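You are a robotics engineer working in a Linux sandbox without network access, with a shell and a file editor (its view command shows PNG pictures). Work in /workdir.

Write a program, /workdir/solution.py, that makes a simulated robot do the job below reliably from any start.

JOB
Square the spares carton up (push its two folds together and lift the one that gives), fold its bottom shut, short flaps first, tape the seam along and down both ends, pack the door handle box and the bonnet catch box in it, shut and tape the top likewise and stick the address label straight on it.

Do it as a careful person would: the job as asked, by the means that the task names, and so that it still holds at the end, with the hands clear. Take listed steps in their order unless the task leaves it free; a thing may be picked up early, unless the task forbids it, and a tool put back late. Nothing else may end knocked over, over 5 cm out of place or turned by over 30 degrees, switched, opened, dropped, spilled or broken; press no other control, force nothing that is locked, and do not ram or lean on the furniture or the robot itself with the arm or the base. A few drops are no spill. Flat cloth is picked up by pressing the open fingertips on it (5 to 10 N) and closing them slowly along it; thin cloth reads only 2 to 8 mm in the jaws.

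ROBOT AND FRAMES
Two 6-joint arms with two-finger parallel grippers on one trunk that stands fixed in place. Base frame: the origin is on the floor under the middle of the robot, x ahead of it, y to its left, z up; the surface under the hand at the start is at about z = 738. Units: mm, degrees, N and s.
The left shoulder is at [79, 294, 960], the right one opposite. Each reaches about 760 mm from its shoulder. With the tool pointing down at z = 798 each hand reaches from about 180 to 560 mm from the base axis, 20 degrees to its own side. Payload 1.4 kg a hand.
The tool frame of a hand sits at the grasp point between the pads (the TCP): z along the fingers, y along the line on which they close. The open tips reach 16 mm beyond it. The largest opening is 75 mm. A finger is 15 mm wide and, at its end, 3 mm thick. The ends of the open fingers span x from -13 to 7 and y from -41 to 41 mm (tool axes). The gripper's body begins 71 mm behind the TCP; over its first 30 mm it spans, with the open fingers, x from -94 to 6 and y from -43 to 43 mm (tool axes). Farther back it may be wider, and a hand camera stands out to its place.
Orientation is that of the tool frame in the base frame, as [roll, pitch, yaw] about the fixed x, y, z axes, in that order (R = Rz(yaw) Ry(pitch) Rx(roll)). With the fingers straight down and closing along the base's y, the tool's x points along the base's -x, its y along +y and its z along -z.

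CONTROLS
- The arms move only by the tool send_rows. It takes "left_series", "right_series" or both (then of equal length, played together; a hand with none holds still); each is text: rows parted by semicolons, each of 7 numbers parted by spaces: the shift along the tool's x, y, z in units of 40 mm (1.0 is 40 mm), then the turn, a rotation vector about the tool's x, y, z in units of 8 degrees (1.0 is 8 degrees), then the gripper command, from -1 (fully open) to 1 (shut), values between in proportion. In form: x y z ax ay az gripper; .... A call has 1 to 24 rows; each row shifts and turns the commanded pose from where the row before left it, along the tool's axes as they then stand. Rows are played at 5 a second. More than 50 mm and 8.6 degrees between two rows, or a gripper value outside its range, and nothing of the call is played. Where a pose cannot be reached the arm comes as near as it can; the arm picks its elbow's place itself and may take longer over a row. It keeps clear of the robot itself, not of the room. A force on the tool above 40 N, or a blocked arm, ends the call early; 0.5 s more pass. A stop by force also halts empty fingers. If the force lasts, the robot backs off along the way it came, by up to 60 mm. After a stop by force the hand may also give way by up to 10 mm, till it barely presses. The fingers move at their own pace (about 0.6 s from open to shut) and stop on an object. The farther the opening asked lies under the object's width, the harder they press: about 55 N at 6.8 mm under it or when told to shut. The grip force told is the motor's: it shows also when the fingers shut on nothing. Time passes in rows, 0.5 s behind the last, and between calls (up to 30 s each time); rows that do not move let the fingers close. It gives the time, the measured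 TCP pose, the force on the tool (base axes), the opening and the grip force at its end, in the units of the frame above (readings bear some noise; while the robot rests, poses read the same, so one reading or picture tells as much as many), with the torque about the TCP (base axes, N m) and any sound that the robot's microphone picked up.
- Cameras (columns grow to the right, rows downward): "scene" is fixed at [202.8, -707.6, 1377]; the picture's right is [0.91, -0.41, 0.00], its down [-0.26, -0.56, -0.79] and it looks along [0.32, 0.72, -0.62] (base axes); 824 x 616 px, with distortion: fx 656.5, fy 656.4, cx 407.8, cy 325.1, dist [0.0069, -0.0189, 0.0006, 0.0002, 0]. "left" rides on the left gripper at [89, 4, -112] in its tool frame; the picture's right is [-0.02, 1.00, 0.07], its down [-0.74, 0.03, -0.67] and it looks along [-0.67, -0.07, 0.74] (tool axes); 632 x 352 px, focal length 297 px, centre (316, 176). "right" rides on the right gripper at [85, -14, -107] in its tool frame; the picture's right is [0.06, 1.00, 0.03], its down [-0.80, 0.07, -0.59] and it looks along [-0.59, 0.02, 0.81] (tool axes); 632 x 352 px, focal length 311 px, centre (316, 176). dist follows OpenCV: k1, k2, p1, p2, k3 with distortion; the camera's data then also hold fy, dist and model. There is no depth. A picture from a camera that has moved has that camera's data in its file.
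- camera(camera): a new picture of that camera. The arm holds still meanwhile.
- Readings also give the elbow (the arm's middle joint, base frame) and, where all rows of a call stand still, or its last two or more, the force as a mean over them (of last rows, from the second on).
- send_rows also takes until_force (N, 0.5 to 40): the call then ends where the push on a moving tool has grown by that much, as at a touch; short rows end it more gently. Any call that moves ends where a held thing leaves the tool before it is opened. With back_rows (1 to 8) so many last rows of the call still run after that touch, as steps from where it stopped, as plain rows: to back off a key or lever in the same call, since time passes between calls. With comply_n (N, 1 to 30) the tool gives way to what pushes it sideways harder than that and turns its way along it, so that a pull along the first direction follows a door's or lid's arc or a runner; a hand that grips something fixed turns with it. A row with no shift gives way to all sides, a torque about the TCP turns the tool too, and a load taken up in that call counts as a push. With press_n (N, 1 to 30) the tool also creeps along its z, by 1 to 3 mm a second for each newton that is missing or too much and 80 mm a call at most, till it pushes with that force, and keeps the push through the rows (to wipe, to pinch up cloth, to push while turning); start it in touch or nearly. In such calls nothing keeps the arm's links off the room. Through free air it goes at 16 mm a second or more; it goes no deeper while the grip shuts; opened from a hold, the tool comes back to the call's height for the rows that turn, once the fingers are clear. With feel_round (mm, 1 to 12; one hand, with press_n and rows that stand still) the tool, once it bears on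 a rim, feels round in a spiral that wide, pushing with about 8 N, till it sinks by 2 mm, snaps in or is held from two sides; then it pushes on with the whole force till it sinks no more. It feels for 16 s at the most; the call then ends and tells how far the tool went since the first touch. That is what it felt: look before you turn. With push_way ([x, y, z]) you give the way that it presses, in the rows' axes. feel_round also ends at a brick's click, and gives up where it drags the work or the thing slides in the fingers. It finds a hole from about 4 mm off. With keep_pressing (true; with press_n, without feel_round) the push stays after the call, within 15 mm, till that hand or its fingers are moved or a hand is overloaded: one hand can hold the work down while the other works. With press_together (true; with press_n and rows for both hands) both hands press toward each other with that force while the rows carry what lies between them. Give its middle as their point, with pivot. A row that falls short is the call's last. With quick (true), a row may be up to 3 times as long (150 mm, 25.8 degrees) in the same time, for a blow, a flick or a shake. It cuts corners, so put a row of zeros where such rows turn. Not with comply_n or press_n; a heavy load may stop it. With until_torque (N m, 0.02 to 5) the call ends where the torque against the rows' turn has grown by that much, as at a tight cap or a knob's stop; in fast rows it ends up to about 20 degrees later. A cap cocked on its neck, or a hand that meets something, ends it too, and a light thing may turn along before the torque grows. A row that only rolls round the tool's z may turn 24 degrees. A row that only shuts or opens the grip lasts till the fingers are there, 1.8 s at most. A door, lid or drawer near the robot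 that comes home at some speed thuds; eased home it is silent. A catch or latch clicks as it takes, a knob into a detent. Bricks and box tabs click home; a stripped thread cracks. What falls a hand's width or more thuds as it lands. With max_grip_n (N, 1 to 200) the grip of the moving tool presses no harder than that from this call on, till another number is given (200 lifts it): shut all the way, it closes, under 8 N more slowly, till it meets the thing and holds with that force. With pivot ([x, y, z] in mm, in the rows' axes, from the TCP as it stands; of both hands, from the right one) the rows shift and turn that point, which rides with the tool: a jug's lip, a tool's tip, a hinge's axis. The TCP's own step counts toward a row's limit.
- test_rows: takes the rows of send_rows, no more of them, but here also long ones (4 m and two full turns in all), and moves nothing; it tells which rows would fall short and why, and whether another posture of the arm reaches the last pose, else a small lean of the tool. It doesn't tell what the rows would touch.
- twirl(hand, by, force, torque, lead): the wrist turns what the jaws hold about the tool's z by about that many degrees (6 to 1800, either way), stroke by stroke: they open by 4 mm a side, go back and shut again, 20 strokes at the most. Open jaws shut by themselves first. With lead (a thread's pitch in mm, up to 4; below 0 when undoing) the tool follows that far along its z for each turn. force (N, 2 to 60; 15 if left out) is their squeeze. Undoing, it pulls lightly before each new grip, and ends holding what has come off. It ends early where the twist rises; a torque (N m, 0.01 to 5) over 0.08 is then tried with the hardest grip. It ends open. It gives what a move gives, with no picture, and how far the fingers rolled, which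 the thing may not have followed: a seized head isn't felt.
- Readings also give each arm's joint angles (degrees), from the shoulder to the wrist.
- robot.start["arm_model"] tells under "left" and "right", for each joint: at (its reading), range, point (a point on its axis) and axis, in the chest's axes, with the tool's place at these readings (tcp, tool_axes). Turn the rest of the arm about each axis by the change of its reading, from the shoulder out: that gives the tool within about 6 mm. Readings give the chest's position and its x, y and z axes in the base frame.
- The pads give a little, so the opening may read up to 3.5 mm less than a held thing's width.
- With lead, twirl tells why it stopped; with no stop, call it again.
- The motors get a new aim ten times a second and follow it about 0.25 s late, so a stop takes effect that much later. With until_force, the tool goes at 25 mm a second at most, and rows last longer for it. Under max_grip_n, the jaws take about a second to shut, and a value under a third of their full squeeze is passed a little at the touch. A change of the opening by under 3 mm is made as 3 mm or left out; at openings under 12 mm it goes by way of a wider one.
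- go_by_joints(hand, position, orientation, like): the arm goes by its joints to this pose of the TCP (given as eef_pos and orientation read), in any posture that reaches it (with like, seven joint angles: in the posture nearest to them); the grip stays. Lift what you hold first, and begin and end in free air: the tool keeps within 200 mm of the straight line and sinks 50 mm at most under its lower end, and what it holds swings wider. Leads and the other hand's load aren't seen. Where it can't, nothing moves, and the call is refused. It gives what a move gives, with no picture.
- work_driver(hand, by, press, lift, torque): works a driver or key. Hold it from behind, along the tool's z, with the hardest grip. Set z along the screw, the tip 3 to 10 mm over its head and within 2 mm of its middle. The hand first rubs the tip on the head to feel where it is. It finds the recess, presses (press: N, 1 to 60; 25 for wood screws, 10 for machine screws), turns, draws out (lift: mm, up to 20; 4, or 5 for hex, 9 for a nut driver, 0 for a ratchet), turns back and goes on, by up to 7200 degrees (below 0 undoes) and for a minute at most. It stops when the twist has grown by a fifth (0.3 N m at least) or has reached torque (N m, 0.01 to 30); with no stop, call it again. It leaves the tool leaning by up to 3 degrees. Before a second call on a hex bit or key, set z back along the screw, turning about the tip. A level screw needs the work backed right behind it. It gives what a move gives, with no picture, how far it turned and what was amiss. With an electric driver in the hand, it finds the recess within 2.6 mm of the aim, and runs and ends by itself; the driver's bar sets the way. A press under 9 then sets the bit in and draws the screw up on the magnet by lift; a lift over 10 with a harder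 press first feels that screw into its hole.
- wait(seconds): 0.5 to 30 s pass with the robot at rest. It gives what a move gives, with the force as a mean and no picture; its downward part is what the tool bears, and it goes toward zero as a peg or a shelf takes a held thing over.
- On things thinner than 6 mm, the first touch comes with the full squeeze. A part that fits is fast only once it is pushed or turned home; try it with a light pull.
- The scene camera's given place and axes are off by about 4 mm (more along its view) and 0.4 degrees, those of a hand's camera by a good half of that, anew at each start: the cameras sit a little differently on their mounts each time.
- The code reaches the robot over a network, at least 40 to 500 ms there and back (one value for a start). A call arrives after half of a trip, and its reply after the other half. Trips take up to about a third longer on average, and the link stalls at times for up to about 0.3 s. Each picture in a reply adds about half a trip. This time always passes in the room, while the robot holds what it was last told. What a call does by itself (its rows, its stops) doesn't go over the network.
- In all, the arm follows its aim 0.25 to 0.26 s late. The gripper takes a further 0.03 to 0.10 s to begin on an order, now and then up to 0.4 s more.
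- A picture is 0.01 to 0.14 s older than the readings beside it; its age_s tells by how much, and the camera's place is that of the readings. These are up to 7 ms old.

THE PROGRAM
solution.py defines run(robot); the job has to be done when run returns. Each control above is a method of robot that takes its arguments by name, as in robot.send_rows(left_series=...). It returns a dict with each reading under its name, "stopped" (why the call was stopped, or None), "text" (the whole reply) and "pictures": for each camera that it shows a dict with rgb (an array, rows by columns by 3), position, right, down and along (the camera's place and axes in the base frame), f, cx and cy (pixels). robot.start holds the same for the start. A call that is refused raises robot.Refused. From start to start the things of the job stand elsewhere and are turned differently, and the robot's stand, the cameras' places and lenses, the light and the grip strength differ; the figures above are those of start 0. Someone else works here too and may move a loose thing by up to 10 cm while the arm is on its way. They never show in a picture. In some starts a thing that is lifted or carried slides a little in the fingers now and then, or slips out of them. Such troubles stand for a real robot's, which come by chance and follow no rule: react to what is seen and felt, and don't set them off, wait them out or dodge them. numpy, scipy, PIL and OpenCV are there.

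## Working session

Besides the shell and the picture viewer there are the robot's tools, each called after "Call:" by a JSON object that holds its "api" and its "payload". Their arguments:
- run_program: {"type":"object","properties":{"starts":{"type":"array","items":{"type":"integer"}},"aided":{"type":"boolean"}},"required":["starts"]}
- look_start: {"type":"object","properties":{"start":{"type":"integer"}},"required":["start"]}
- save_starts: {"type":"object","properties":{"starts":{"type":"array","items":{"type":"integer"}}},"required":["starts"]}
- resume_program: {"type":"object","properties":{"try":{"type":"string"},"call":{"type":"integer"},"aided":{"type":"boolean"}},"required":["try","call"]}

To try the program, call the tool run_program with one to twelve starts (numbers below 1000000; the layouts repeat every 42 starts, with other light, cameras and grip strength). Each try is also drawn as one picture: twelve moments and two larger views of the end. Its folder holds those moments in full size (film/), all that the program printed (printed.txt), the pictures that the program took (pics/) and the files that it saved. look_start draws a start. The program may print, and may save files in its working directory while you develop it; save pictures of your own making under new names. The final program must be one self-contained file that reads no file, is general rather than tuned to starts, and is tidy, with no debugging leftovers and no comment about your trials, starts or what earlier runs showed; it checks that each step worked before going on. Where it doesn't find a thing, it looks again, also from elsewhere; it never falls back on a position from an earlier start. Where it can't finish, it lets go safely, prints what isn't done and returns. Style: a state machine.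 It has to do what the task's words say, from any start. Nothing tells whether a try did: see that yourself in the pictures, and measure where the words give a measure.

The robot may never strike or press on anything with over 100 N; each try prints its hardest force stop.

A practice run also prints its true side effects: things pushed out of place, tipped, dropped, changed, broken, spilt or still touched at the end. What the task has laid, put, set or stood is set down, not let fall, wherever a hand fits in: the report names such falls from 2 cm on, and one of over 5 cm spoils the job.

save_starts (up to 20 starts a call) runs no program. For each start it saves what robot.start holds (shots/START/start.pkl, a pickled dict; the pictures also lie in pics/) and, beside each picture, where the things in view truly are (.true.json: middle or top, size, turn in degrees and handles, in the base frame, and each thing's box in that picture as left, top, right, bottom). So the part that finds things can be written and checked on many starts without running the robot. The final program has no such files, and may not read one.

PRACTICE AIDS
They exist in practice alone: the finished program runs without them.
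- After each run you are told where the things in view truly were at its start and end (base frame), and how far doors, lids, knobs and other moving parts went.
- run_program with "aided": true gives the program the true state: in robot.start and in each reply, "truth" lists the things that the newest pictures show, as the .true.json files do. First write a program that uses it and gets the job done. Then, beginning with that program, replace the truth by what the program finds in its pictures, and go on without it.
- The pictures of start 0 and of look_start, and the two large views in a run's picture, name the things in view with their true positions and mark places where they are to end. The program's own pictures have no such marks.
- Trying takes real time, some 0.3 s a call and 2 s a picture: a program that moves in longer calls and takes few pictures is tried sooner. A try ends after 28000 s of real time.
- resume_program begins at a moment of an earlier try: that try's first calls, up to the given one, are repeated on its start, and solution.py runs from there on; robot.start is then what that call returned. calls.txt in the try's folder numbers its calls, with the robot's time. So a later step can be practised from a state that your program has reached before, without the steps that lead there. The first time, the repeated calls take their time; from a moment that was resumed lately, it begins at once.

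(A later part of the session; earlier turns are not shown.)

```bash
cd /workdir && cat tools/snap.py src/hooks.py src/hooks2.py; cat tools/sub.py
```

```text
"""J=job('059',k): the Job of a snapshot (k=None: end), offline"""
import sys,pickle,glob,os,time
exec(open('/workdir/tools/off.py').read())
for _n in ('ways','job'): exec(compile(open('/workdir/src/%s.py'%_n).read(),'/workdir/src/%s.py'%_n,'exec'))
_h=open('/workdir/src/hooks.py').read(); exec(_h[_h.index('def _thaw'):_h.index('class _Rec')])
def job(d,k=None):
    L=pickle.load(open(rundir(d)+'/log.pkl','rb')); return _thaw(L['end'] if k is None else L['snaps'][k][2],None,{})
def why(J,hand,T,blocks,opening=0,held=()):
    q,m=J.arms[hand].solve(T); b=arm_balls(hand,q,opening,held); g=np.array([gaps_to_blocks(b,[k]) for k in blocks+TRUNK])[:,1:-4]; i,j=np.unravel_index(g.argmin(),g.shape)
    return 'q %s margin %.0f gap %.0f block %d/%d ball %d'%(q.round(),m,g.min(),i,len(blocks),j+1)
def trace(d,k,t0,t1,frame='frame',least=0):
    """tips in the carton frame of snapshot k, with true wall/flap angles"""
    J=job(d,k); L=pickle.load(open(rundir(d)+'/log.pkl','rb')); C=getattr(J.carton,frame) if isinstance(frame,str) else frame
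    for n,kw,r in L['calls']:
        H=[h for h in HANDS if h+'_series' in kw]
        if t0<=r.get('clock',0)<=t1 and H and max(np.linalg.norm(r[h+'_force']) for h in H)>least:
            for h in H: J.arms[h].read(r)
            print(r['clock'],*['%s%d %s F%s'%(h[0],kw[h+'_series'].count(';')+1,apply(inv(C)@J.arms[h].place,J.arms[h].point).round().astype(int),(vec(*r[h+'_force'])@C[:3,:3]).round().astype(int)) for h in H],' '.join('%s%.0f'%(''.join(w[0] for w in t['name'].split()[2:4]),t['now']) for t in r.get('truth') or [] if 'now' in t and abs(t['now'])>2 and 'back wall' not in t['name'] and 'right wall' not in t['name'] and not (J.carton.lower and 'bottom' in t['name'])),r.get('heard') or '',tipped(r,C))
def grid(ims,cols=3,w=421):
    ims=[cv2.resize(i,(w,w*352//632),interpolation=cv2.INTER_AREA) for i in ims]; ims+=[0*ims[0]]*(-len(ims)%cols)
    cv2.imwrite('/workdir/v/a.png',np.vstack([np.hstack(ims[i:i+cols]) for i in range(0,len(ims),cols)]))
def seen(d,nos,things=()): return [draw(v,things) for v in developed(d+'$',nos)[1].values()]
np.set_printoptions(precision=1,suppress=True,linewidth=170)
def tipped(r,C):
    for t in r.get('truth') or []:
        if t['name'].endswith(' wall'):
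            w=-unit(t['axis'])@C[:3,:3]; return 'T%s'%np.degrees(np.arcsin(w[:2]*np.sign(w[2]))).round().astype(int) if .5<abs(w[2])<.9993 else ''
    return ''
def spans(state,pat='06[1-9]*'):
    for d in sorted(glob.glob('/workdir/runs/'+pat)):
        try: S=pickle.load(open(d+'/log.pkl','rb'))['snaps']
        except Exception: continue
        for k,s in enumerate(S[:-1]):
            if s[0]==state: yield d.split('/')[-1]+'$',k,s[1],S[k+1][1]
def best(J,hand,make,options,room,show=True,**k):
    O=list(itertools.product(*options)); W=np.array([poses_of(make(*o)) for o in O]); r=J.rig.rate(hand,W,room,**k); o=r.argmax()
    each=[J.rig.rate(hand,T[None,None],room,**k)[0] for T in W[o]]; i=int(np.argmin(each))
    if show: print(hand,O[o],'room %.0f at %d:'%(r[o],i),why(J,hand,W[o][i],room,k.get('opening',0)))
    return W[o]
def cmds(d,k,h):
    L=pickle.load(open(rundir(d)+'/log.pkl','rb')); J=job(d,k); T=J.arms[h].command; t0=L['snaps'][k][1]
    for n,kw,r in L['calls']:
        if r.get('clock',0)>t0+.01 and n=='go_by_joints' and kw['hand']==h: T=pose(kw['position'],Rotation.from_euler('xyz',kw['orientation'],degrees=True).as_matrix())
        if r.get('clock',0)>t0+.01 and h+'_series' in kw:
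            for row in kw[h+'_series'].split(';'):
                v=np.array(row.split(),float); T=T@pose(v[:3]*40,from_rotvec(v[3:6]*8))
            J.arms[h].read(r); yield r,T,J.arms[h].reading
def history(d,word):
    L=pickle.load(open(rundir(d)+'/log.pkl','rb')); last={}
    for n,kw,r in L['calls']:
        for t in r.get('truth') or []:
            if word in t['name']:
                p=np.array(t['centre'] if 'centre' in t else t['center'])
                if t['name'] not in last or np.linalg.norm(p-last[t['name']])>3: last[t['name']]=p; print(r['clock'],t['name'],p.round(),t.get('turn'),[h for h in HANDS if h+'_series' in kw])


# ======== dev hooks
import pickle, builtins, base64, zlib, time as _time, traceback as _tb
np.set_printoptions(precision=1, suppress=True, linewidth=170)
_LOG=open('out.txt','w'); _CALLS=[]; _VIEWS=[]; _SNAPS=[]
def print(*a): builtins.print(*a,file=_LOG,flush=True)
def _freeze(o):
    if isinstance(o,_Rec): return {'__c':'robot'}
    if isinstance(o,dict): return {k:_freeze(v) for k,v in o.items()}
    if type(o) in (list,tuple): return type(o)(_freeze(v) for v in o)
    if type(o).__name__ in globals() and hasattr(o,'__dict__') and not callable(o):
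        return {'__c':type(o).__name__,'__id':id(o),**{k:_freeze(v) for k,v in vars(o).items() if not (isinstance(o,View) and k not in('camera','lens','given','place','joints','widths','held','number'))}}
    return o
def _thaw(o,robot,seen):
    if isinstance(o,dict) and '__c' in o:
        if o['__c']=='robot': return robot
        if o['__id'] not in seen:
            seen[o['__id']]=x=object.__new__(globals()[o['__c']]); vars(x).update({k:_thaw(v,robot,seen) for k,v in o.items() if k[:2]!='__'})
        return seen[o['__id']]
    if isinstance(o,dict): return {k:_thaw(v,robot,seen) for k,v in o.items()}
    if type(o) in (list,tuple): return type(o)(_thaw(v,robot,seen) for v in o)
    return o
class _Rec:
    def __init__(s,robot): s.robot=robot; s.start=s.last=robot.start; s.Refused=robot.Refused; s.pics=0; s.truth={}
    def __getattr__(s,name):
        def call(**kw):
            r=getattr(s.robot,name)(**kw); s.pics+=name=='camera'
            if 'clock' in r: s.last=r
            s.truth.update({t['name']:dict(t,clock=s.last['clock']) for t in r.get('truth') or []})
            _CALLS.append((name,kw,{k:v for k,v in r.items() if k!='pictures'}))
            if name=='send_rows':
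                for l in r['text'].split('\n'):
                    if l and not l.startswith(('left_','right_','chest','clock','left j','right j','stops so','hardest','stopped')): print('  !',r['clock'],l[:170])
            return r
        return call
_vinit=View.__init__
def _vi(self,camera,picture,arms):
    _vinit(self,camera,picture,arms); self.number=_R.pics; _VIEWS.append(_freeze(self))
View.__init__=_vi
def run(robot):
    global _R,_J
    _R=_Rec(robot); _J=None
    try:
        if _RESUME:
            _J=_thaw(pickle.loads(zlib.decompress(base64.b64decode(_RESUME))),_R,{})
            _J.visits=Counter()
        else: _J=Job(_R)
        _main(_J)
    except Exception as e: print('CRASH',repr(e)[:200],' '.join('%s:%d'%(f.name,f.lineno) for f in _tb.extract_tb(e.__traceback__)[3:]))
    finally: print('peak MB',__import__('resource').getrusage(0).ru_maxrss//1024); pickle.dump(dict(calls=_CALLS,views=_VIEWS,snaps=_SNAPS,end=_freeze(_J)),open('log.pkl','wb'))
def _main(job): job.run()
_T0=_time.process_time()
def _truth_of(t):
    """true frame of a thing (moved into the calibrated frame once the gauge is known)"""
    T=_R.truth; n={'tape gun':'blue tape gun','address label':'label feeder','carton':'spares carton'}.get(t.name,t.name); G=getattr(_J,'gauge',np.eye(4)); extra=''
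    if t.name=='carton':
        T={k.replace('spares carton ',''):v for k,v in T.items() if v['clock']>=_R.last['clock']-12}
        wall=[n for n in ('left wall','right wall','back wall') if n in T][0]
        w=-unit(T[wall]['axis']); th=T[wall]['now'] if wall!='back wall' else 180-T[wall]['now']
        u=sum(sg*unit(T[n]['axis']) for n,sg in (('back bottom flap',1),('back top flap',-1),('front bottom flap',-1),('front top flap',1)) if n in T)
        R=axes(np.cross(u,w),u); d=R@vec(cos(th),0,sin(th))*75; a=R[:,0]*105
        c=np.mean([vec(*T[n]['pivot'])-o for n,o in (('left wall',-a+d),('right wall',a-d),('back wall',a+d)) if n in T],0); up=w[2]>.5
        fl=[T.get(s+(' top' if up else ' bottom')+' flap',{}).get('now',np.nan) for s in (('right','front','left','back') if up else SIDES)]
        extra='skew %.0f/%.0f rblf '%(t.skew,180-th if up else th)+' '.join('%.0f/%.0f'%(getattr(t,s),a) for s,a in zip(SIDES,fl))+(' TILT %.0f'%np.degrees(np.arccos(w[2])) if .1<abs(w[2])<.997 else '')
        return G@pose(c,rot(Z,heading(u))),t.middle,extra
    return G@level(*T[n]['centre'][:2],T[n]['foot_top_z'][0],T[n]['yaw']),t.frame[:3,3],'tilt %s'%T[n]['tilt'] if T[n]['tilt'] else ''
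def _cmp(t,tag=''):
    try: F,p,x=_truth_of(t); e='err %s %.1f %s'%((p-F[:3,3]).round().astype(int),wrap(t.yaw-heading(F[:3,0]),180),x)
    except Exception as ex: e='skew %.0f rblf %s'%(t.skew,[int(getattr(t,s)) for s in SIDES]) if t.name=='carton' else ''
    print('  see',t.name[:6],'#%d'%_R.pics,'(%.0f %.0f %.0f)'%(t.x,t.y,t.yaw),e,tag,*['lie',t.lie]*bool(t.lie))
def _wrap(cls,name,after):
    f=getattr(cls,name)
    def g(self,*a,**k): r=f(self,*a,**k); after(self,r,*a,**k); return r
    setattr(cls,name,g)
_wrap(Thing,'follow',lambda t,r,views,*a:_cmp(t,'%.2f'%t.likeness(t.clearest(views,2))+('' if r else ' NOT FOUND')))
def _gauge(j,r):
    if _R.truth:
        TH=[j.carton,j.feeder,*j.boxes]+[j.gun]*('blue tape gun' in _R.truth)
        A=np.array([t.frame[:3,3] for t in TH]); A[0]=j.carton.middle
        _R.truth={k:dict(v,clock=1e9) for k,v in _R.truth.items()}; B=np.array([_truth_of(t)[0][:3,3] for t in TH]); up=np.array([[0,0,150]])
        R=Rotation.align_vectors(np.r_[A-A.mean(0),up],np.r_[B-B.mean(0),up])[0].as_matrix(); j.gauge=pose(A.mean(0)-R@B.mean(0),R); print('  gauge',A.mean(0)-B.mean(0),to_rotvec(R),'worst',np.abs(apply(j.gauge,B)-A).max(0))
        _R.truth={k:dict(v,clock=0) for k,v in _R.truth.items()}
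    print('  bench',j.bench.frame[:3,3],round(heading(j.bench.frame[:3,0])),*['%s (%.0f %.0f %.0f)'%(t.name[:4],t.x,t.y,t.yaw) for t in j.things()])
def _gauge2(j,r):
    try: _gauge(j,r)
    except Exception as e: print('  no gauge',repr(e))
_wrap(Job,'survey',_gauge2)
_VERB=False
def _fol(rig,r,*a,**ways):
    if _VERB:
        C=_J.carton.top if _J.at_state in('tape','label','fold_short','fold_long') else _J.carton.frame; print('    t%.0f'%_R.last['clock'],*[x for h in ways for x in (h[0],apply(inv(C)@rig.arms[h].place,rig.arms[h].point).round().astype(int),'lag',(rig.arms[h].lag@C[:3,:3]).round().astype(int),'w%.0f'%rig.arms[h].width)],' '.join('%s%.0f'%(''.join(w[0] for w in n.split()[2:4]),t['now']) for n,t in sorted(_R.truth.items()) if abs(t.get('now',0))>2 and abs(t['now']-90)>3.5 and t['clock']==_R.last['clock'] and 'k wall' not in n and 'ht wall' not in n and not (_J.carton.lower and 'bottom' in n)))
_wrap(Rig,'follow',_fol)
_wrap(Rig,'choose',lambda s,r,h,*a,**k:_VERB and print('    choose',h,r if np.ndim(r[0])==0 else ''))
_step=Job.step; _STOP=None
def _st(self,state):
    global _FIRST
    if _RESUME and state=='come_home': state=self.at_state
    self.at_state=state
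    if self.leaflet: self.rig.wait(0.5)
    _SNAPS.append((state,_R.last['clock'],pickle.loads(pickle.dumps(_freeze(self))))); print('%d %s t%.0f cpu%.0f'%(len(_SNAPS)-1,state,_R.last['clock'],_time.process_time()-_T0))
    if (state==_STOP and len(_SNAPS)>1) or not hasattr(self,state) or sum(s[0]=='recover' for s in _SNAPS)>_MAXREC: return None
    try: return _step(self,state)
    except Trouble: raise
    except Exception as e: print('CRASH',repr(e)[:200],' '.join('%s:%d'%(f.name,f.lineno) for f in _tb.extract_tb(e.__traceback__)[1:])); raise
Job.step=_st
_wrap(HeldGun,'sight',lambda h,r,b:print('  sight #%d slid %.0f swung %.1f support %.0f'%(_R.pics,h.slid,h.swung,h.support([b])[0])))
_TC=[None]
def _tc(c,r,v): _TC[0]=r
_wrap(Carton,'tape_contrast',_tc)
_ct=Job.check_tape
def _ct2(self):
    try: return _ct(self)
    finally: _TC[0] and print('  tape #%d'%_R.pics,(100*_TC[0][0]).round(),'top min %.0f nan %d'%(100*np.nanmin(_TC[0][1]),np.isnan(_TC[0][1]).sum()),(100*_TC[0][2]).round())
Job.check_tape=_ct2
def _lf(l,r,views): F=inv(_J.carton.top)@l.frame; print('  label #%d at'%_R.pics,F[:2,3].round(),'yaw %.1f like %.2f'%(heading(F[:3,0]),l.likeness(views)))
_wrap(Label,'fit',_lf)
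_wrap(Job,'feel_top',lambda j,r,h:print('  felt %d -> %.0f'%(h,r)))
def sub(f,a,b):
    f='/workdir/src/%s.py'%f if '/' not in f else f
    s=open(f).read(); assert s.count(a)==1,(f,s.count(a),a[:70]); open(f,'w').write(s.replace(a,b))
def between(f,a,b,new):
    f='/workdir/src/%s.py'%f if '/' not in f else f
    s=open(f).read(); assert s.count(a)==1,(f,s.count(a),a[:70]); i=s.index(a); j=s.index(b,i+1) if b else len(s); open(f,'w').write(s[:i]+new+s[j:])
```

```bash
cd /workdir && cat src/things.py | head -c 29900
```

```text
# ---------------------------------------------------------------- the things of the job
# A thing is drawn as a list of parts, each the corners of a convex solid and its colour. It
# is found by changing its values till that drawing fits the pictures best.

CUBE = np.array(list(itertools.product((-1, 1), repeat=3)))


def slab(low, high):
    return np.where(CUBE < 0, vec(*low), vec(*high))


def drum(x, y, radius, low, high):
    return np.array([(x + radius * cos(a), y + radius * sin(a), z)
                     for a in range(0, 360, 15) for z in (low, high)])


def patch(low, high):
    """Points that cover a rectangle just above the bench."""
    return np.mgrid[low[0]:high[0]:9j, low[1]:high[1]:7j, 8:9].reshape(3, -1).T


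class Thing:
    """Something that stands on the bench; its frame lies on the bench top."""

    name, size = "", (0, 0, 0)
    sure = 0.5                              # the likeness from which it counts as found
    weight, squeeze = 0, 200                # N
    stand_off = 140                         # from how far aside it is looked at
    lies = (0,)                             # the turns about its length with which it can lie
    lie, fallen, doubted = 0, False, None
    balance = point = vec(0, 0, 20)         # its centre of gravity, and where it bears on the work

    def __init__(self):
        self.x, self.y, self.z, self.yaw = 450.0, -200.0, 740.0, 0.0

    @property
    def frame(self):
        return level(self.x, self.y, self.z, self.yaw)

    @property
    def middle(self):
        return apply(self.frame, Z * self.size[2] / 2)

    def put(self, frame):
        self.x, self.y, self.z, self.yaw = *frame[:3, 3], heading(frame[:3, 0])

    def bounds(self):
        """Opposite corners of the blocks that hold the thing, in its frame."""
        x, y, z = self.size
        return [((-x / 2, -y / 2, 0), (x / 2, y / 2, z))]

    def blocks(self):
        return [block(self.frame, *corners) for corners in self.bounds()]

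    def outline(self):
        return np.vstack([patch(*corners) for corners in self.bounds()])

    def clear_of(self, blocks):
        return gaps_to_blocks((self.middle, 0), blocks) > -15

    def balls(self):
        """Balls that fill the thing, in its frame."""
        x, y, z = self.size
        return np.array([(a, 0, z / 2, 0.55 * y) for a in np.linspace(0.4 * y - x / 2, x / 2 - 0.4 * y, 4)])

    def parts(self):
        raise NotImplementedError

    def guesses(self):
        """A copy of the thing for each way in which it may lie."""
        guesses = [copy.copy(self) for _ in self.lies]
        for guess, lie in zip(guesses, self.lies):
            guess.lie = lie
        return guesses

    def sketch(self):
        """The parts by which it is told from above."""
        return self.parts()

    def support(self, views, count=None):
        """The sum of what the pictures show under the drawing, or under so many of its parts,
        and the area of it in view."""
        frame = self.frame
        parts = [(apply(frame, corners), colour) for corners, colour in self.parts()[:count]]
        colours = sorted({colour for _, colour in parts})
        total = area = 0
        for view in views:
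            pixels = [view.pixels(corners) for corners, _ in parts]
            low, high = [np.clip(end, 0, view.free.shape[::-1]).astype(int)
                         for end in (np.vstack(pixels).min(0), np.vstack(pixels).max(0) + 2)]
            if np.any(high <= low) or min(view.depths(c).min() for c, _ in parts) < 10:
                continue
            window = np.s_[low[1]:high[1], low[0]:high[0]]
            drawing = np.zeros((high - low)[::-1], np.uint8)
            for corners, (_, colour) in zip(pixels, parts):
                paint(drawing, corners - low, colours.index(colour) + 1)
            for number, colour in enumerate(colours, 1):
                total += view.shows(colour, window)[drawing == number].sum() / 100
            area += np.count_nonzero(drawing * view.free[window])
        return total, area

    def evidence(self, views):
        """The measure by which one guess at how the thing lies is preferred to another."""
        return self.support(views)[0] / 60

    def likeness(self, views):
        total, area = self.support(views)
        return total / (area + 100)

    def clearest(self, views, count=10):
        return sorted(views, key=lambda view: -self.support([view])[0])[:count]

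    def is_in(self, views):
        return self.likeness(self.clearest(views, 2)) > self.sure

    def refine(self, views, **steps):
        """Fits the named values, beginning with steps of the given sizes."""
        def misfit(values):
            vars(self).update(zip(steps, values * sizes))
            return -self.support(views)[0]

        sizes = vec(*steps.values())
        values = np.array([getattr(self, name) for name in steps]) / sizes
        for scale in (1, -0.6, 0.3):
            simplex = values + scale * np.eye(len(steps) + 1)[:, 1:]
            values = minimize(misfit, values, method="Nelder-Mead", options={
                "initial_simplex": simplex, "xatol": 0.03, "fatol": np.inf}).x
        misfit(values)

    def fit(self, views):
        self.refine(views, x=6, y=6, yaw=4)

    def follow(self, views, bench, reach, others):
        """Finds the thing at or within reach of its last place, and tells whether it is sure."""
        here, elsewhere = copy.copy(self), copy.copy(self)
        here.fit(views)
        if here.likeness(views) < 0.85:
            elsewhere.search(views, reach, others)
            elsewhere.put(bench.at(elsewhere.x, elsewhere.y, elsewhere.yaw))
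            elsewhere.fit(views)
            if elsewhere.clear_of(others) and elsewhere.support(views)[0] > 1.05 * max(here.support(views)[0], 0):
                here = elsewhere
        if found := here.is_in(views):
            vars(self).update(vars(here))
        return found

    def search(self, views, reach, others=()):
        """Tries every place within reach of the last one, and every turn, in a view from above."""
        grid = np.moveaxis(np.mgrid[-reach:reach:5.0, -reach:reach:5.0, :1][..., 0], 0, -1)
        grid += self.frame[:3, 3]
        parts, charts = self.sketch(), []
        for corners, colour in parts:
            points = grid + Z * corners[:, 2].max()
            charts.append(sum(view.sample(view.shows(colour), points) / 100 for view in views)
                          / (0.3 + sum(view.sample(view.free, points) for view in views)))
        taken = gaps_to_blocks((grid + Z * 15, 8), others) < 0
        best = -np.inf
        for yaw in range(0, 360, 6):
            drawing, score = np.zeros((101, 101), np.uint8), -9.0 * taken
            for number, (corners, _) in enumerate(parts, 1):
                paint(drawing, (corners @ rot(Z, yaw).T)[:, 1::-1] / 5 + 50, number)
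            for number, chart in enumerate(charts, 1):
                part = np.float32(drawing == number)
                rim = cv2.dilate(part, np.ones((7, 7))) - part
                score += cv2.filter2D(chart, -1, part / part.sum() - 0.7 * rim / rim.sum(),
                                      borderType=cv2.BORDER_CONSTANT)
            if score.max() > best:
                best = score.max()
                self.put(level(*grid.reshape(-1, 3)[score.argmax()], yaw))


class SmallBox(Thing):
    """A coloured box with a white band along its top. On any other face it is taken as square."""

    sure, weight, squeeze, lies = 0.15, 1.5, 20, (0, 90)

    def __init__(self, name, colour, length, proportions):
        super().__init__()
        self.name, self.colour, self.length, self.proportions = name, colour, length, proportions

    @property
    def size(self):
        return self.length * vec(1, *([np.mean(self.proportions)] * 2 if self.lie else self.proportions))

    @property
    def girth(self):
        return self.size[1]

    def hooks(self, away):
        """Where a fingertip can draw it from about the side given, and how hard it presses: behind
        it or on its top. Behind an end is the worse choice, for the box swerves."""
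        face, top = np.sign(away) * np.eye(3)[np.abs(away).argmax()], Z * self.size[2]
        hooks = [(top + face * (self.size / 2 + 20), 2.5), (top, 6)]
        return hooks[::-1] if face[0] else hooks

    def parts(self):
        body = slab((-.5, -.5, 0), (.5, .5, 1)) * self.size, "some " + self.colour
        band = slab((-.48, -.42, 1), (.48, -.02, 1)) * self.size, "any"
        return [body] if self.lie else [body, band]

    def search(self, views, reach, others=()):
        def merit(frame):
            self.put(frame)
            return self.support(views)[0]

        super().search(views, reach, others)
        self.put(max([self.frame @ level(x, y, 0, yaw) for x in (-15, 0, 15)
                      for y in range(-49, 50, 7) for yaw in (0, 180)], key=merit))


class Feeder(Thing):
    """The feeder with the label, whose free end points along -y."""

    name, size, sure = "address label", (120, 118, 75), 0.35
    label_end, loaded = vec(0, -83, 75), True

    def blocks(self):
        return super().blocks() + [block(self.frame, (-38, -83, 0), (38, 0, 75))] * self.loaded

    def parts(self):
        return [(slab((-59, -51, 0), (59, 58, 73)), "dark"),
                (slab((-38, -83, 75), (38, 31, 75)), "pale")]

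    def shows_label(self, view):
        """Whether a picture shows the label on the feeder's dark top."""
        spots = apply(self.frame, [[(x, y, 75) for x in range(-28, 29, 8)] for y in range(-42, 23, 8)])
        return view.sample(view.shows("pale"), spots).mean() > 30


class Label(Thing):
    """The address label where it lies on the carton."""

    name = "label"

    def parts(self):
        return [(slab((-65, -42, 0), (65, 42, 0)), "card"), (slab((-57, -38, 0), (57, 38, 0)), "no card")]


class Leaflet(Thing):
    """A printed board that leans back; it is found from the places of spots on it."""

    name, size = "leaflet", (420, 193, 265)
    board = pose((0, -96, 0), rot(X, 60))

    def __init__(self, spots, bench):
        super().__init__()
        heights = spots[:, 2] - np.c_[spots[:, :2], np.ones(len(spots))] @ bench.plane
        raised = (heights > 25) & (heights < 280) & (gaps_to_blocks((spots, 15), bench.beyond()) > 0)
        spots, heights, most = spots[raised], heights[raised], 0
        for yaw in range(-180, 0):
            along, depth, _ = (spots @ rot(Z, yaw)).T
            depth = depth - heights * cos(60) / sin(60) + 96
            agree = np.abs(depth - depth[:, None]) < 6
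            if agree.sum(1).max(initial=0) > most:
                on = agree[agree.sum(1).argmax()]
                middle = np.percentile(along[on], (1, 99)).mean() + 6, depth[on].mean(), 0
                self.put(bench.at(*(rot(Z, yaw) @ middle)[:2], yaw))
                most = on.sum()
        if most < 30:
            raise Trouble("the leaflet was not found")

    def parts(self):
        return [(apply(self.board, slab((-210, 0, 0), (210, 305, 0))), "pale")]

    def blocks(self):
        return [block(self.frame @ self.board, (-215, 0, -20), (215, 310, 5)),
                block(self.frame, (-215, -80, 0), (215, 100, 40))]


class Gun(Thing):
    """The tape gun on its plate: x runs along the handle to the nose, the roll lies toward y."""

    name, size = "tape gun", (307, 125, 58)
    weight, balance, point = 4.5, vec(10, 0, 29), vec(129, -50, 29)
    stand_off = 30
    lies = {0: (0, 29), 180: (3.5, 28), 90: (7, 56), -90: (22, 55)}     # its slope, and the hub's height

    @property
    def sure(self):
        return 0.12 if self.lie == 180 else 0.25

    @property
    def girth(self):
        """It is held by its handle, but by its roll when it stands on edge."""
        return 51 if self.lie % 180 else 22

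    @property
    def rolled(self):
        """From the gun on its plate to the gun as it lies."""
        slope, height = self.lies[self.lie]
        return pose((26, 7, height), rot(Y, -slope) @ rot(X, self.lie)) @ pose((-26, -7, -29))

    def hooks(self, away):
        """Behind the handle's end, the roll, the boss of its hub, or the roller."""
        hub, (handle, roller) = vec(26, 7, 55), apply(self.rolled, [(-130, -17, 29), (132, -50, 29)])
        return [(handle + (0, 32 * np.sign(away[1]), 13), 2.5)] * bool(abs(away[1]) > 0.6) + [
            (hub + 74 * away, 3.5), (hub + 24 * away, 7), (roller + 32 * away + 25 * Z, 3.5)]

    def parts(self, roll="some card"):
        parts = [(slab((-153, -27, 18), (-33, -7, 42)), "bluish"), (drum(26, 7, 54, 5, 53), roll)]
        if self.lie % 180:
            parts.append((np.vstack([drum(132, -50, 12, 5, 53), drum(60, 45, 3, 5, 53)]), roll))
        else:
            face = 29 + 25 * cos(self.lie)
            parts += [(drum(26, 7, 38, face, face), "any"), (drum(26, 7, 36, face, face), "bluish")]
        if self.lie == 180:
            parts.append((np.array([(-45, -33, 0), (-45, 23, 0), (62, 23, 0), (138, -55, 0)]), "grey"))
        rolled = self.rolled
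        return [(apply(rolled, corners), colour) for corners, colour in parts]

    def sketch(self):
        return self.parts("card")

    def is_in(self, views):
        """Both handle and head have to show, for neither alone tells how the gun is turned."""
        handle, whole = [np.array([self.support([view], count) for view in views]) for count in (1, None)]
        return super().is_in(views) and max(handle @ (1, -0.1)) > 40 and max((whole - handle) @ (1, -0.03)) > 100

    def bounds(self):
        return [((-154, -28, 0), (0, -6, 44)), ((-30, -48, 0), (82, 62, 58)), ((82, -63, 0), (154, 20, 58))]

    def blocks(self):
        return [block(self.frame @ self.rolled, *corners) for corners in self.bounds()]

    def outline(self):
        return apply(self.rolled, super().outline())

    def balls(self):
        balls = np.array([(26 + 30 * cos(a), 7 + 30 * sin(a), 29, 30) for a in range(0, 360, 60)]
                         + [(141, -50, 15, 15), (141, -50, 43, 15), (110, -15, 29, 29)]
                         + [(x, -17, 29, 17) for x in (-60, -100, -140)])
        return np.c_[apply(self.rolled, balls[:, :3]), balls[:, 3]]


class HeldGun(Gun):
    """The gun in a hand; it may have slid along its handle, or swung between the pads."""

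    def __init__(self, tool, grip):
        super().__init__()
        self.tool, self.first_grip, self.slid, self.swung = tool, grip, 0.0, 0.0

    @property
    def grip(self):
        return pose(self.slid * X) @ self.first_grip @ pose(R=rot(Y, self.swung))

    @property
    def frame(self):
        return self.tool @ inv(self.grip)

    def parts(self):
        return [(slab((91, -50, -5), (160, -50, 63)), "no warm"),
                (np.vstack([drum(132, -50, 10, 5, 53), drum(26, 7, 54, 5, 53)]), "some warm"),
                (slab((133, -50, 5), (142, -50, 53)), "warm")]

    def sight(self, view):
        """Fits both values to a view along the seam, and tells whether the gun sits well."""
        def merit(name, value):
            setattr(self, name, value)
            return self.support([view])[0] - 5 * abs(value)

        for _ in range(2):
            self.swung = max(np.arange(-20, 20, 0.3), key=partial(merit, "swung"))
            self.slid = max(np.arange(-26, 27.0), key=partial(merit, "slid"))
        return self.support([view])[0] > 700 and abs(self.slid) < 22 and abs(self.swung) < 9


SIDES = ("right", "back", "left", "front")
CARD, FLAP = 3.4, 76.5


class Carton(Thing):
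    """A tube of 210 by 150 mm inside, with x along its length. Lying, its top points along y.
    Standing, each side names the angle by which its upper flap is folded in."""

    name, size, sure = "carton", (364, 254, 14), 0.2

    def __init__(self):
        super().__init__()
        self.lying, self.skew = True, 2.0
        self.set_flaps(upper=0.0, lower=0)

    @classmethod
    def standing(cls, frame, lower):
        carton = cls()
        carton.lying, carton.skew, carton.lower = False, 90.0, lower
        carton.put(frame)
        return carton

    @property
    def tube(self):
        """The frame in the middle of the tube, with z toward the end that is worked on."""
        if self.lying:
            return self.frame @ pose(Z * (CARD + 75 * sin(self.skew)), rot(X, 90))
        return self.frame @ pose(Z * self.waist)

    @property
    def waist(self):
        """The height of its middle when it stands: on its bottom, or on its open flaps."""
        return 54.5 if self.lower else 127

    @property
    def middle(self):
        return self.tube[:3, 3]

    @property
    def top(self):
        return self.tube @ pose(54 * Z)

    def walls(self):
        """For each side, in the tube's frame: the hinge of its flap (x along it, y outward,
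        z up), half its length and half its height."""
        across, out = vec(cos(self.skew), sin(self.skew), 0), vec(sin(self.skew), -cos(self.skew), 0)
        places = [(105 * X, out, 75, 46.7), (75 * across, Y, 105, 50.6)]
        places += [(-middle, -outward, *sizes) for middle, outward, *sizes in places]
        return {side: (level(*middle[:2], height, heading(outward) - 90), length, height)
                for side, (middle, outward, length, height) in zip(SIDES, places)}

    def hinge(self, side):
        return self.tube @ self.walls()[side][0]

    def panels(self, tube):
        """The blocks of the upper flap, the wall and the lower flap of each side."""
        panels = []
        for side, (hinge, length, height) in self.walls().items():
            hinge, flap = tube @ hinge, ((2.5 - length, 0, 0), (length - 2.5, CARD, FLAP))
            under = pose(-2 * height * Z, rot(Y, 180) @ rot(X, self.lower))
            panels += [block(hinge @ pose(R=rot(X, getattr(self, side))), *flap),
                       block(hinge, (-length, 0, -2 * height), (length, CARD, 0)),
                       block(hinge @ under, *flap)]
        return panels

    def blocks(self):
        return super().blocks() if self.skew < 20 else self.panels(self.tube)

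    def parts(self):
        return [(apply(frame, CUBE * half), "card")
                for frame, half in self.panels(inv(self.frame) @ self.tube)]

    def guesses(self):
        """Only the open tube is so narrow and tall that it may have toppled."""
        guesses = [copy.copy(self), copy.copy(self)]
        guesses[1].lying = not self.lying
        return guesses[:1 if self.skew < 20 or self.lower else 2]

    def sketch(self):
        if self.skew < 20:
            return [(slab((-180, -126, 0), (180, 126, 10)), "card"),
                    (slab((25, -6, 12), (125, 20, 12)), "ink")]
        return [(slab((-108, -78, 0), (108, 78, 100)), "card")]

    def edge_support(self, views, side):
        """How well the pictures show the edges of a flap where other panels do not hide them."""
        panels = self.panels(self.tube)
        frame, half = panels.pop(3 * SIDES.index(side))
        ends = [((-1, 1), (1, 1), 16), ((-1, -.4), (-1, 1), 5), ((1, -.4), (1, 1), 5)]
        rim = [np.linspace((a[0], y, a[1]), (b[0], y, b[1]), n) for a, b, n in ends for y in (-1, 1)]
        points = apply(frame, np.vstack(rim) * half)
        along = np.vstack([np.gradient(line, axis=0) for line in rim]) @ frame[:3, :3].T
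        frames, halves = np.array([inv(f) for f, _ in panels]), np.array([[h] for _, h in panels])
        total = 0
        for view in views:
            start = apply(frames, points)
            sight = apply(frames, view.place[None, :3, 3]) - start + 1e-9
            near, far = np.sort([(-halves - start) / sight, (halves - start) / sight], 0)
            hidden = np.any(np.maximum(near.max(-1), 0.01) < far.min(-1), 0)
            x, y = unit(view.pixels(points + along) - view.pixels(points) + 1e-9).T
            across, down = view.sample(view.slopes, points[None])[0].T
            edge = np.clip((np.abs(across * y - down * x) - np.abs(across * x + down * y)) / 0.07, 0, 1)
            total += (edge - 0.25) @ (view.sample(view.free, points[None])[0] * ~hidden)
        return total

    def evidence(self, views, sides=SIDES):
        return super().evidence(views) + sum(self.edge_support(views, side) for side in sides)

    def read_flaps(self, views):
        """Fits the flaps one by one, once from where they are taken to be and once from upright.
        It takes clear pictures to show a flap bent outward, or bent at all before it was folded."""
        def doubt(side, angle):
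            return 0.6 * min(abs(angle), 42) if angle < 0 or side not in self.folded else 0

        def merit(side, angle):
            setattr(self, side, angle)
            return self.evidence(views, [side]) - doubt(side, angle)

        readings = []
        for _ in range(2):
            for side in SIDES:
                setattr(self, side, max(np.r_[-108.0:-18:9, -18:115:3], key=partial(merit, side)))
            angles = [getattr(self, side) for side in SIDES]
            readings.append((self.evidence(views) - sum(map(doubt, SIDES, angles)), angles))
            vars(self).update(dict.fromkeys(SIDES, 0.0))
        vars(self).update(zip(SIDES, max(readings)[1]))

    def set_flaps(self, upper, lower):
        vars(self).update(dict.fromkeys(SIDES, upper), lower=lower, folded=set(SIDES if upper else ()))

    def contains(self, thing):
        return np.all(np.abs(apply(inv(self.frame), thing.middle)[:2]) < (105, 75))

    def tape_contrast(self, views):
        """Down the left end, along the top and down the right end: by how much the colour of the
        seam differs from that of the card on both sides; NaN where no picture shows it."""
        faces = [(pose((-109, 0, -26), rot(Y, -90)), 16), (np.eye(4), 96), (pose((109, 0, -26), rot(Y, 90)), 16)]
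        contrasts = []
        for face, half in faces:
            face, contrast = self.top @ face, vec(np.nan)
            grid = apply(face, [[(x, y + dy, 0) for y in (-43, 0, 43) for dy in range(-9, 10, 3)]
                                for x in range(-half, half + 1, 8)])
            for view in views:
                if unit(view.place[:3, 3] - face[:3, 3]) @ face[:3, 2] > 0.3:
                    strips = np.log(view.sample(view.rgb, grid).reshape(-1, 3, 7, 3).mean(2) + 8)
                    strips[view.sample(view.free, grid).reshape(-1, 3, 7).min(2) < 0.99] = np.nan
                    contrast = np.fmax(contrast, np.fmin(*np.linalg.norm(np.diff(strips, axis=1), axis=2).T))
            contrasts.append(contrast)
        return contrasts

    def open_to(self, skew):
        """Opens the lying tube about its lower wall."""
        self.put(self.frame @ pose(75 * (cos(skew) - cos(self.skew)) * X))
        self.skew = skew

    def search(self, views, reach, others=()):
        yaw = self.yaw
        super().search(views, reach, others)
        if self.skew >= 20:
            self.yaw = yaw

    def fit(self, views):
        def merit(skew):
            self.open_to(skew)
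            return self.support(views)[0]

        if self.lying:
            self.set_flaps(0.0, self.lower)
            self.open_to(90.0 if self.lower else max((2.0, 30.0, 55.0, 85.0), key=merit))
        self.refine(views, x=15, y=15, yaw=6)
        if self.skew >= 20:
            for _ in range(2):
                if not self.lying:
                    self.read_flaps(views)
                self.refine(views, x=5, y=5, yaw=3, skew=4)
        if self.lying and not 20 <= self.skew < 150:
            self.skew = 2.0
            self.refine(views, x=5, y=5, yaw=3)


class Bench:
    """The bench of 1100 by 800 mm. Its frame lies at the front corner by the side wall, with x
    toward the back wall."""

    def __init__(self, views, z):
        self.plane = vec(0, 0, z)
        grid = np.moveaxis(np.mgrid[-1400:1400:4.0, -1400:1400:4.0, z:z + 0.5][..., 0], 0, -1)
        total, count = 0, 1
        for view in views:
            seen = cv2.erode(view.sample(view.free, grid), np.ones((3, 3)))[..., None] > 0.99
            shade = view.sample(np.log(view.rgb.mean(2) + 18), grid)
            total, count = total + seen * np.dstack(np.gradient(shade)), count + seen
        best = -np.inf
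        for yaw in range(-65, 30):
            turn = cv2.getRotationMatrix2D((350, 350), -yaw, 1)
            inward, sideways = np.moveaxis(
                cv2.warpAffine(total / count, turn, (700, 700)) @ rot(Z, yaw)[:2, :2], -1, 0)
            front, back = [np.cumsum(np.clip((sign * inward - 2 * abs(sideways)) / 0.1, 0, 1), 1)
                           for sign in (1, -1)]
            side = np.cumsum(np.clip((abs(sideways) - 2 * abs(inward)) / 0.05, 0, 1), 0)
            front, back, side = [cv2.dilate(edge, np.ones((3, 3))) + edge for edge in (
                front[:, 275:] - front[:, :-275], back[:, 275:] - back[:, :-275],
                side[200:] - side[:-200])]
            score = front[:-200] + back[200:] + side[:, 275:] + side[:, :-275]
            if score.max() > best:
                best, (i, j) = score.max(), np.unravel_index(score.argmax(), score.shape)
                self.frame = level(*rot(Z, yaw) @ grid[i, j + 275], yaw)

    def level_with(self, things):
        """Lays the top through the feet of some things."""
        feet = np.array([thing.frame[:3, 3] for thing in things])
        spread = feet - feet.mean(0)
        slope = np.linalg.solve(spread[:, :2].T @ spread[:, :2] + 150 ** 2 * np.eye(2),
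                                spread[:, :2].T @ spread[:, 2])
        self.plane = np.r_[slope, feet.mean(0) @ np.r_[-slope, 1]]

    def at(self, x, y, yaw=0):
        return level(x, y, self.plane @ (x, y, 1), yaw)

    def places(self, xs, ys, yaws):
        return np.array([self.at(*place) for place in itertools.product(xs, ys, yaws)])

    def beyond(self):
        """Blocks that fill the room around the top."""
        return [block(self.frame, (x - 2000, y - 2000, -500), (x + 2000, y + 2000, 500))
                for x, y in ((-2000, 0), (2800, 0), (0, 2000), (0, -3100))]

    def blocks(self):
        top = pose(Z * self.plane[2], axes(np.r_[-self.plane[:2], 1], X))
        return [block(top, (-500, -1500, -700), (1500, 1500, 0)),
                block(self.frame, (60, -10, -700), (900, 200, 1500)),
                block(self.frame, (790, -2000, -700), (1000, 200, 1500))]
```

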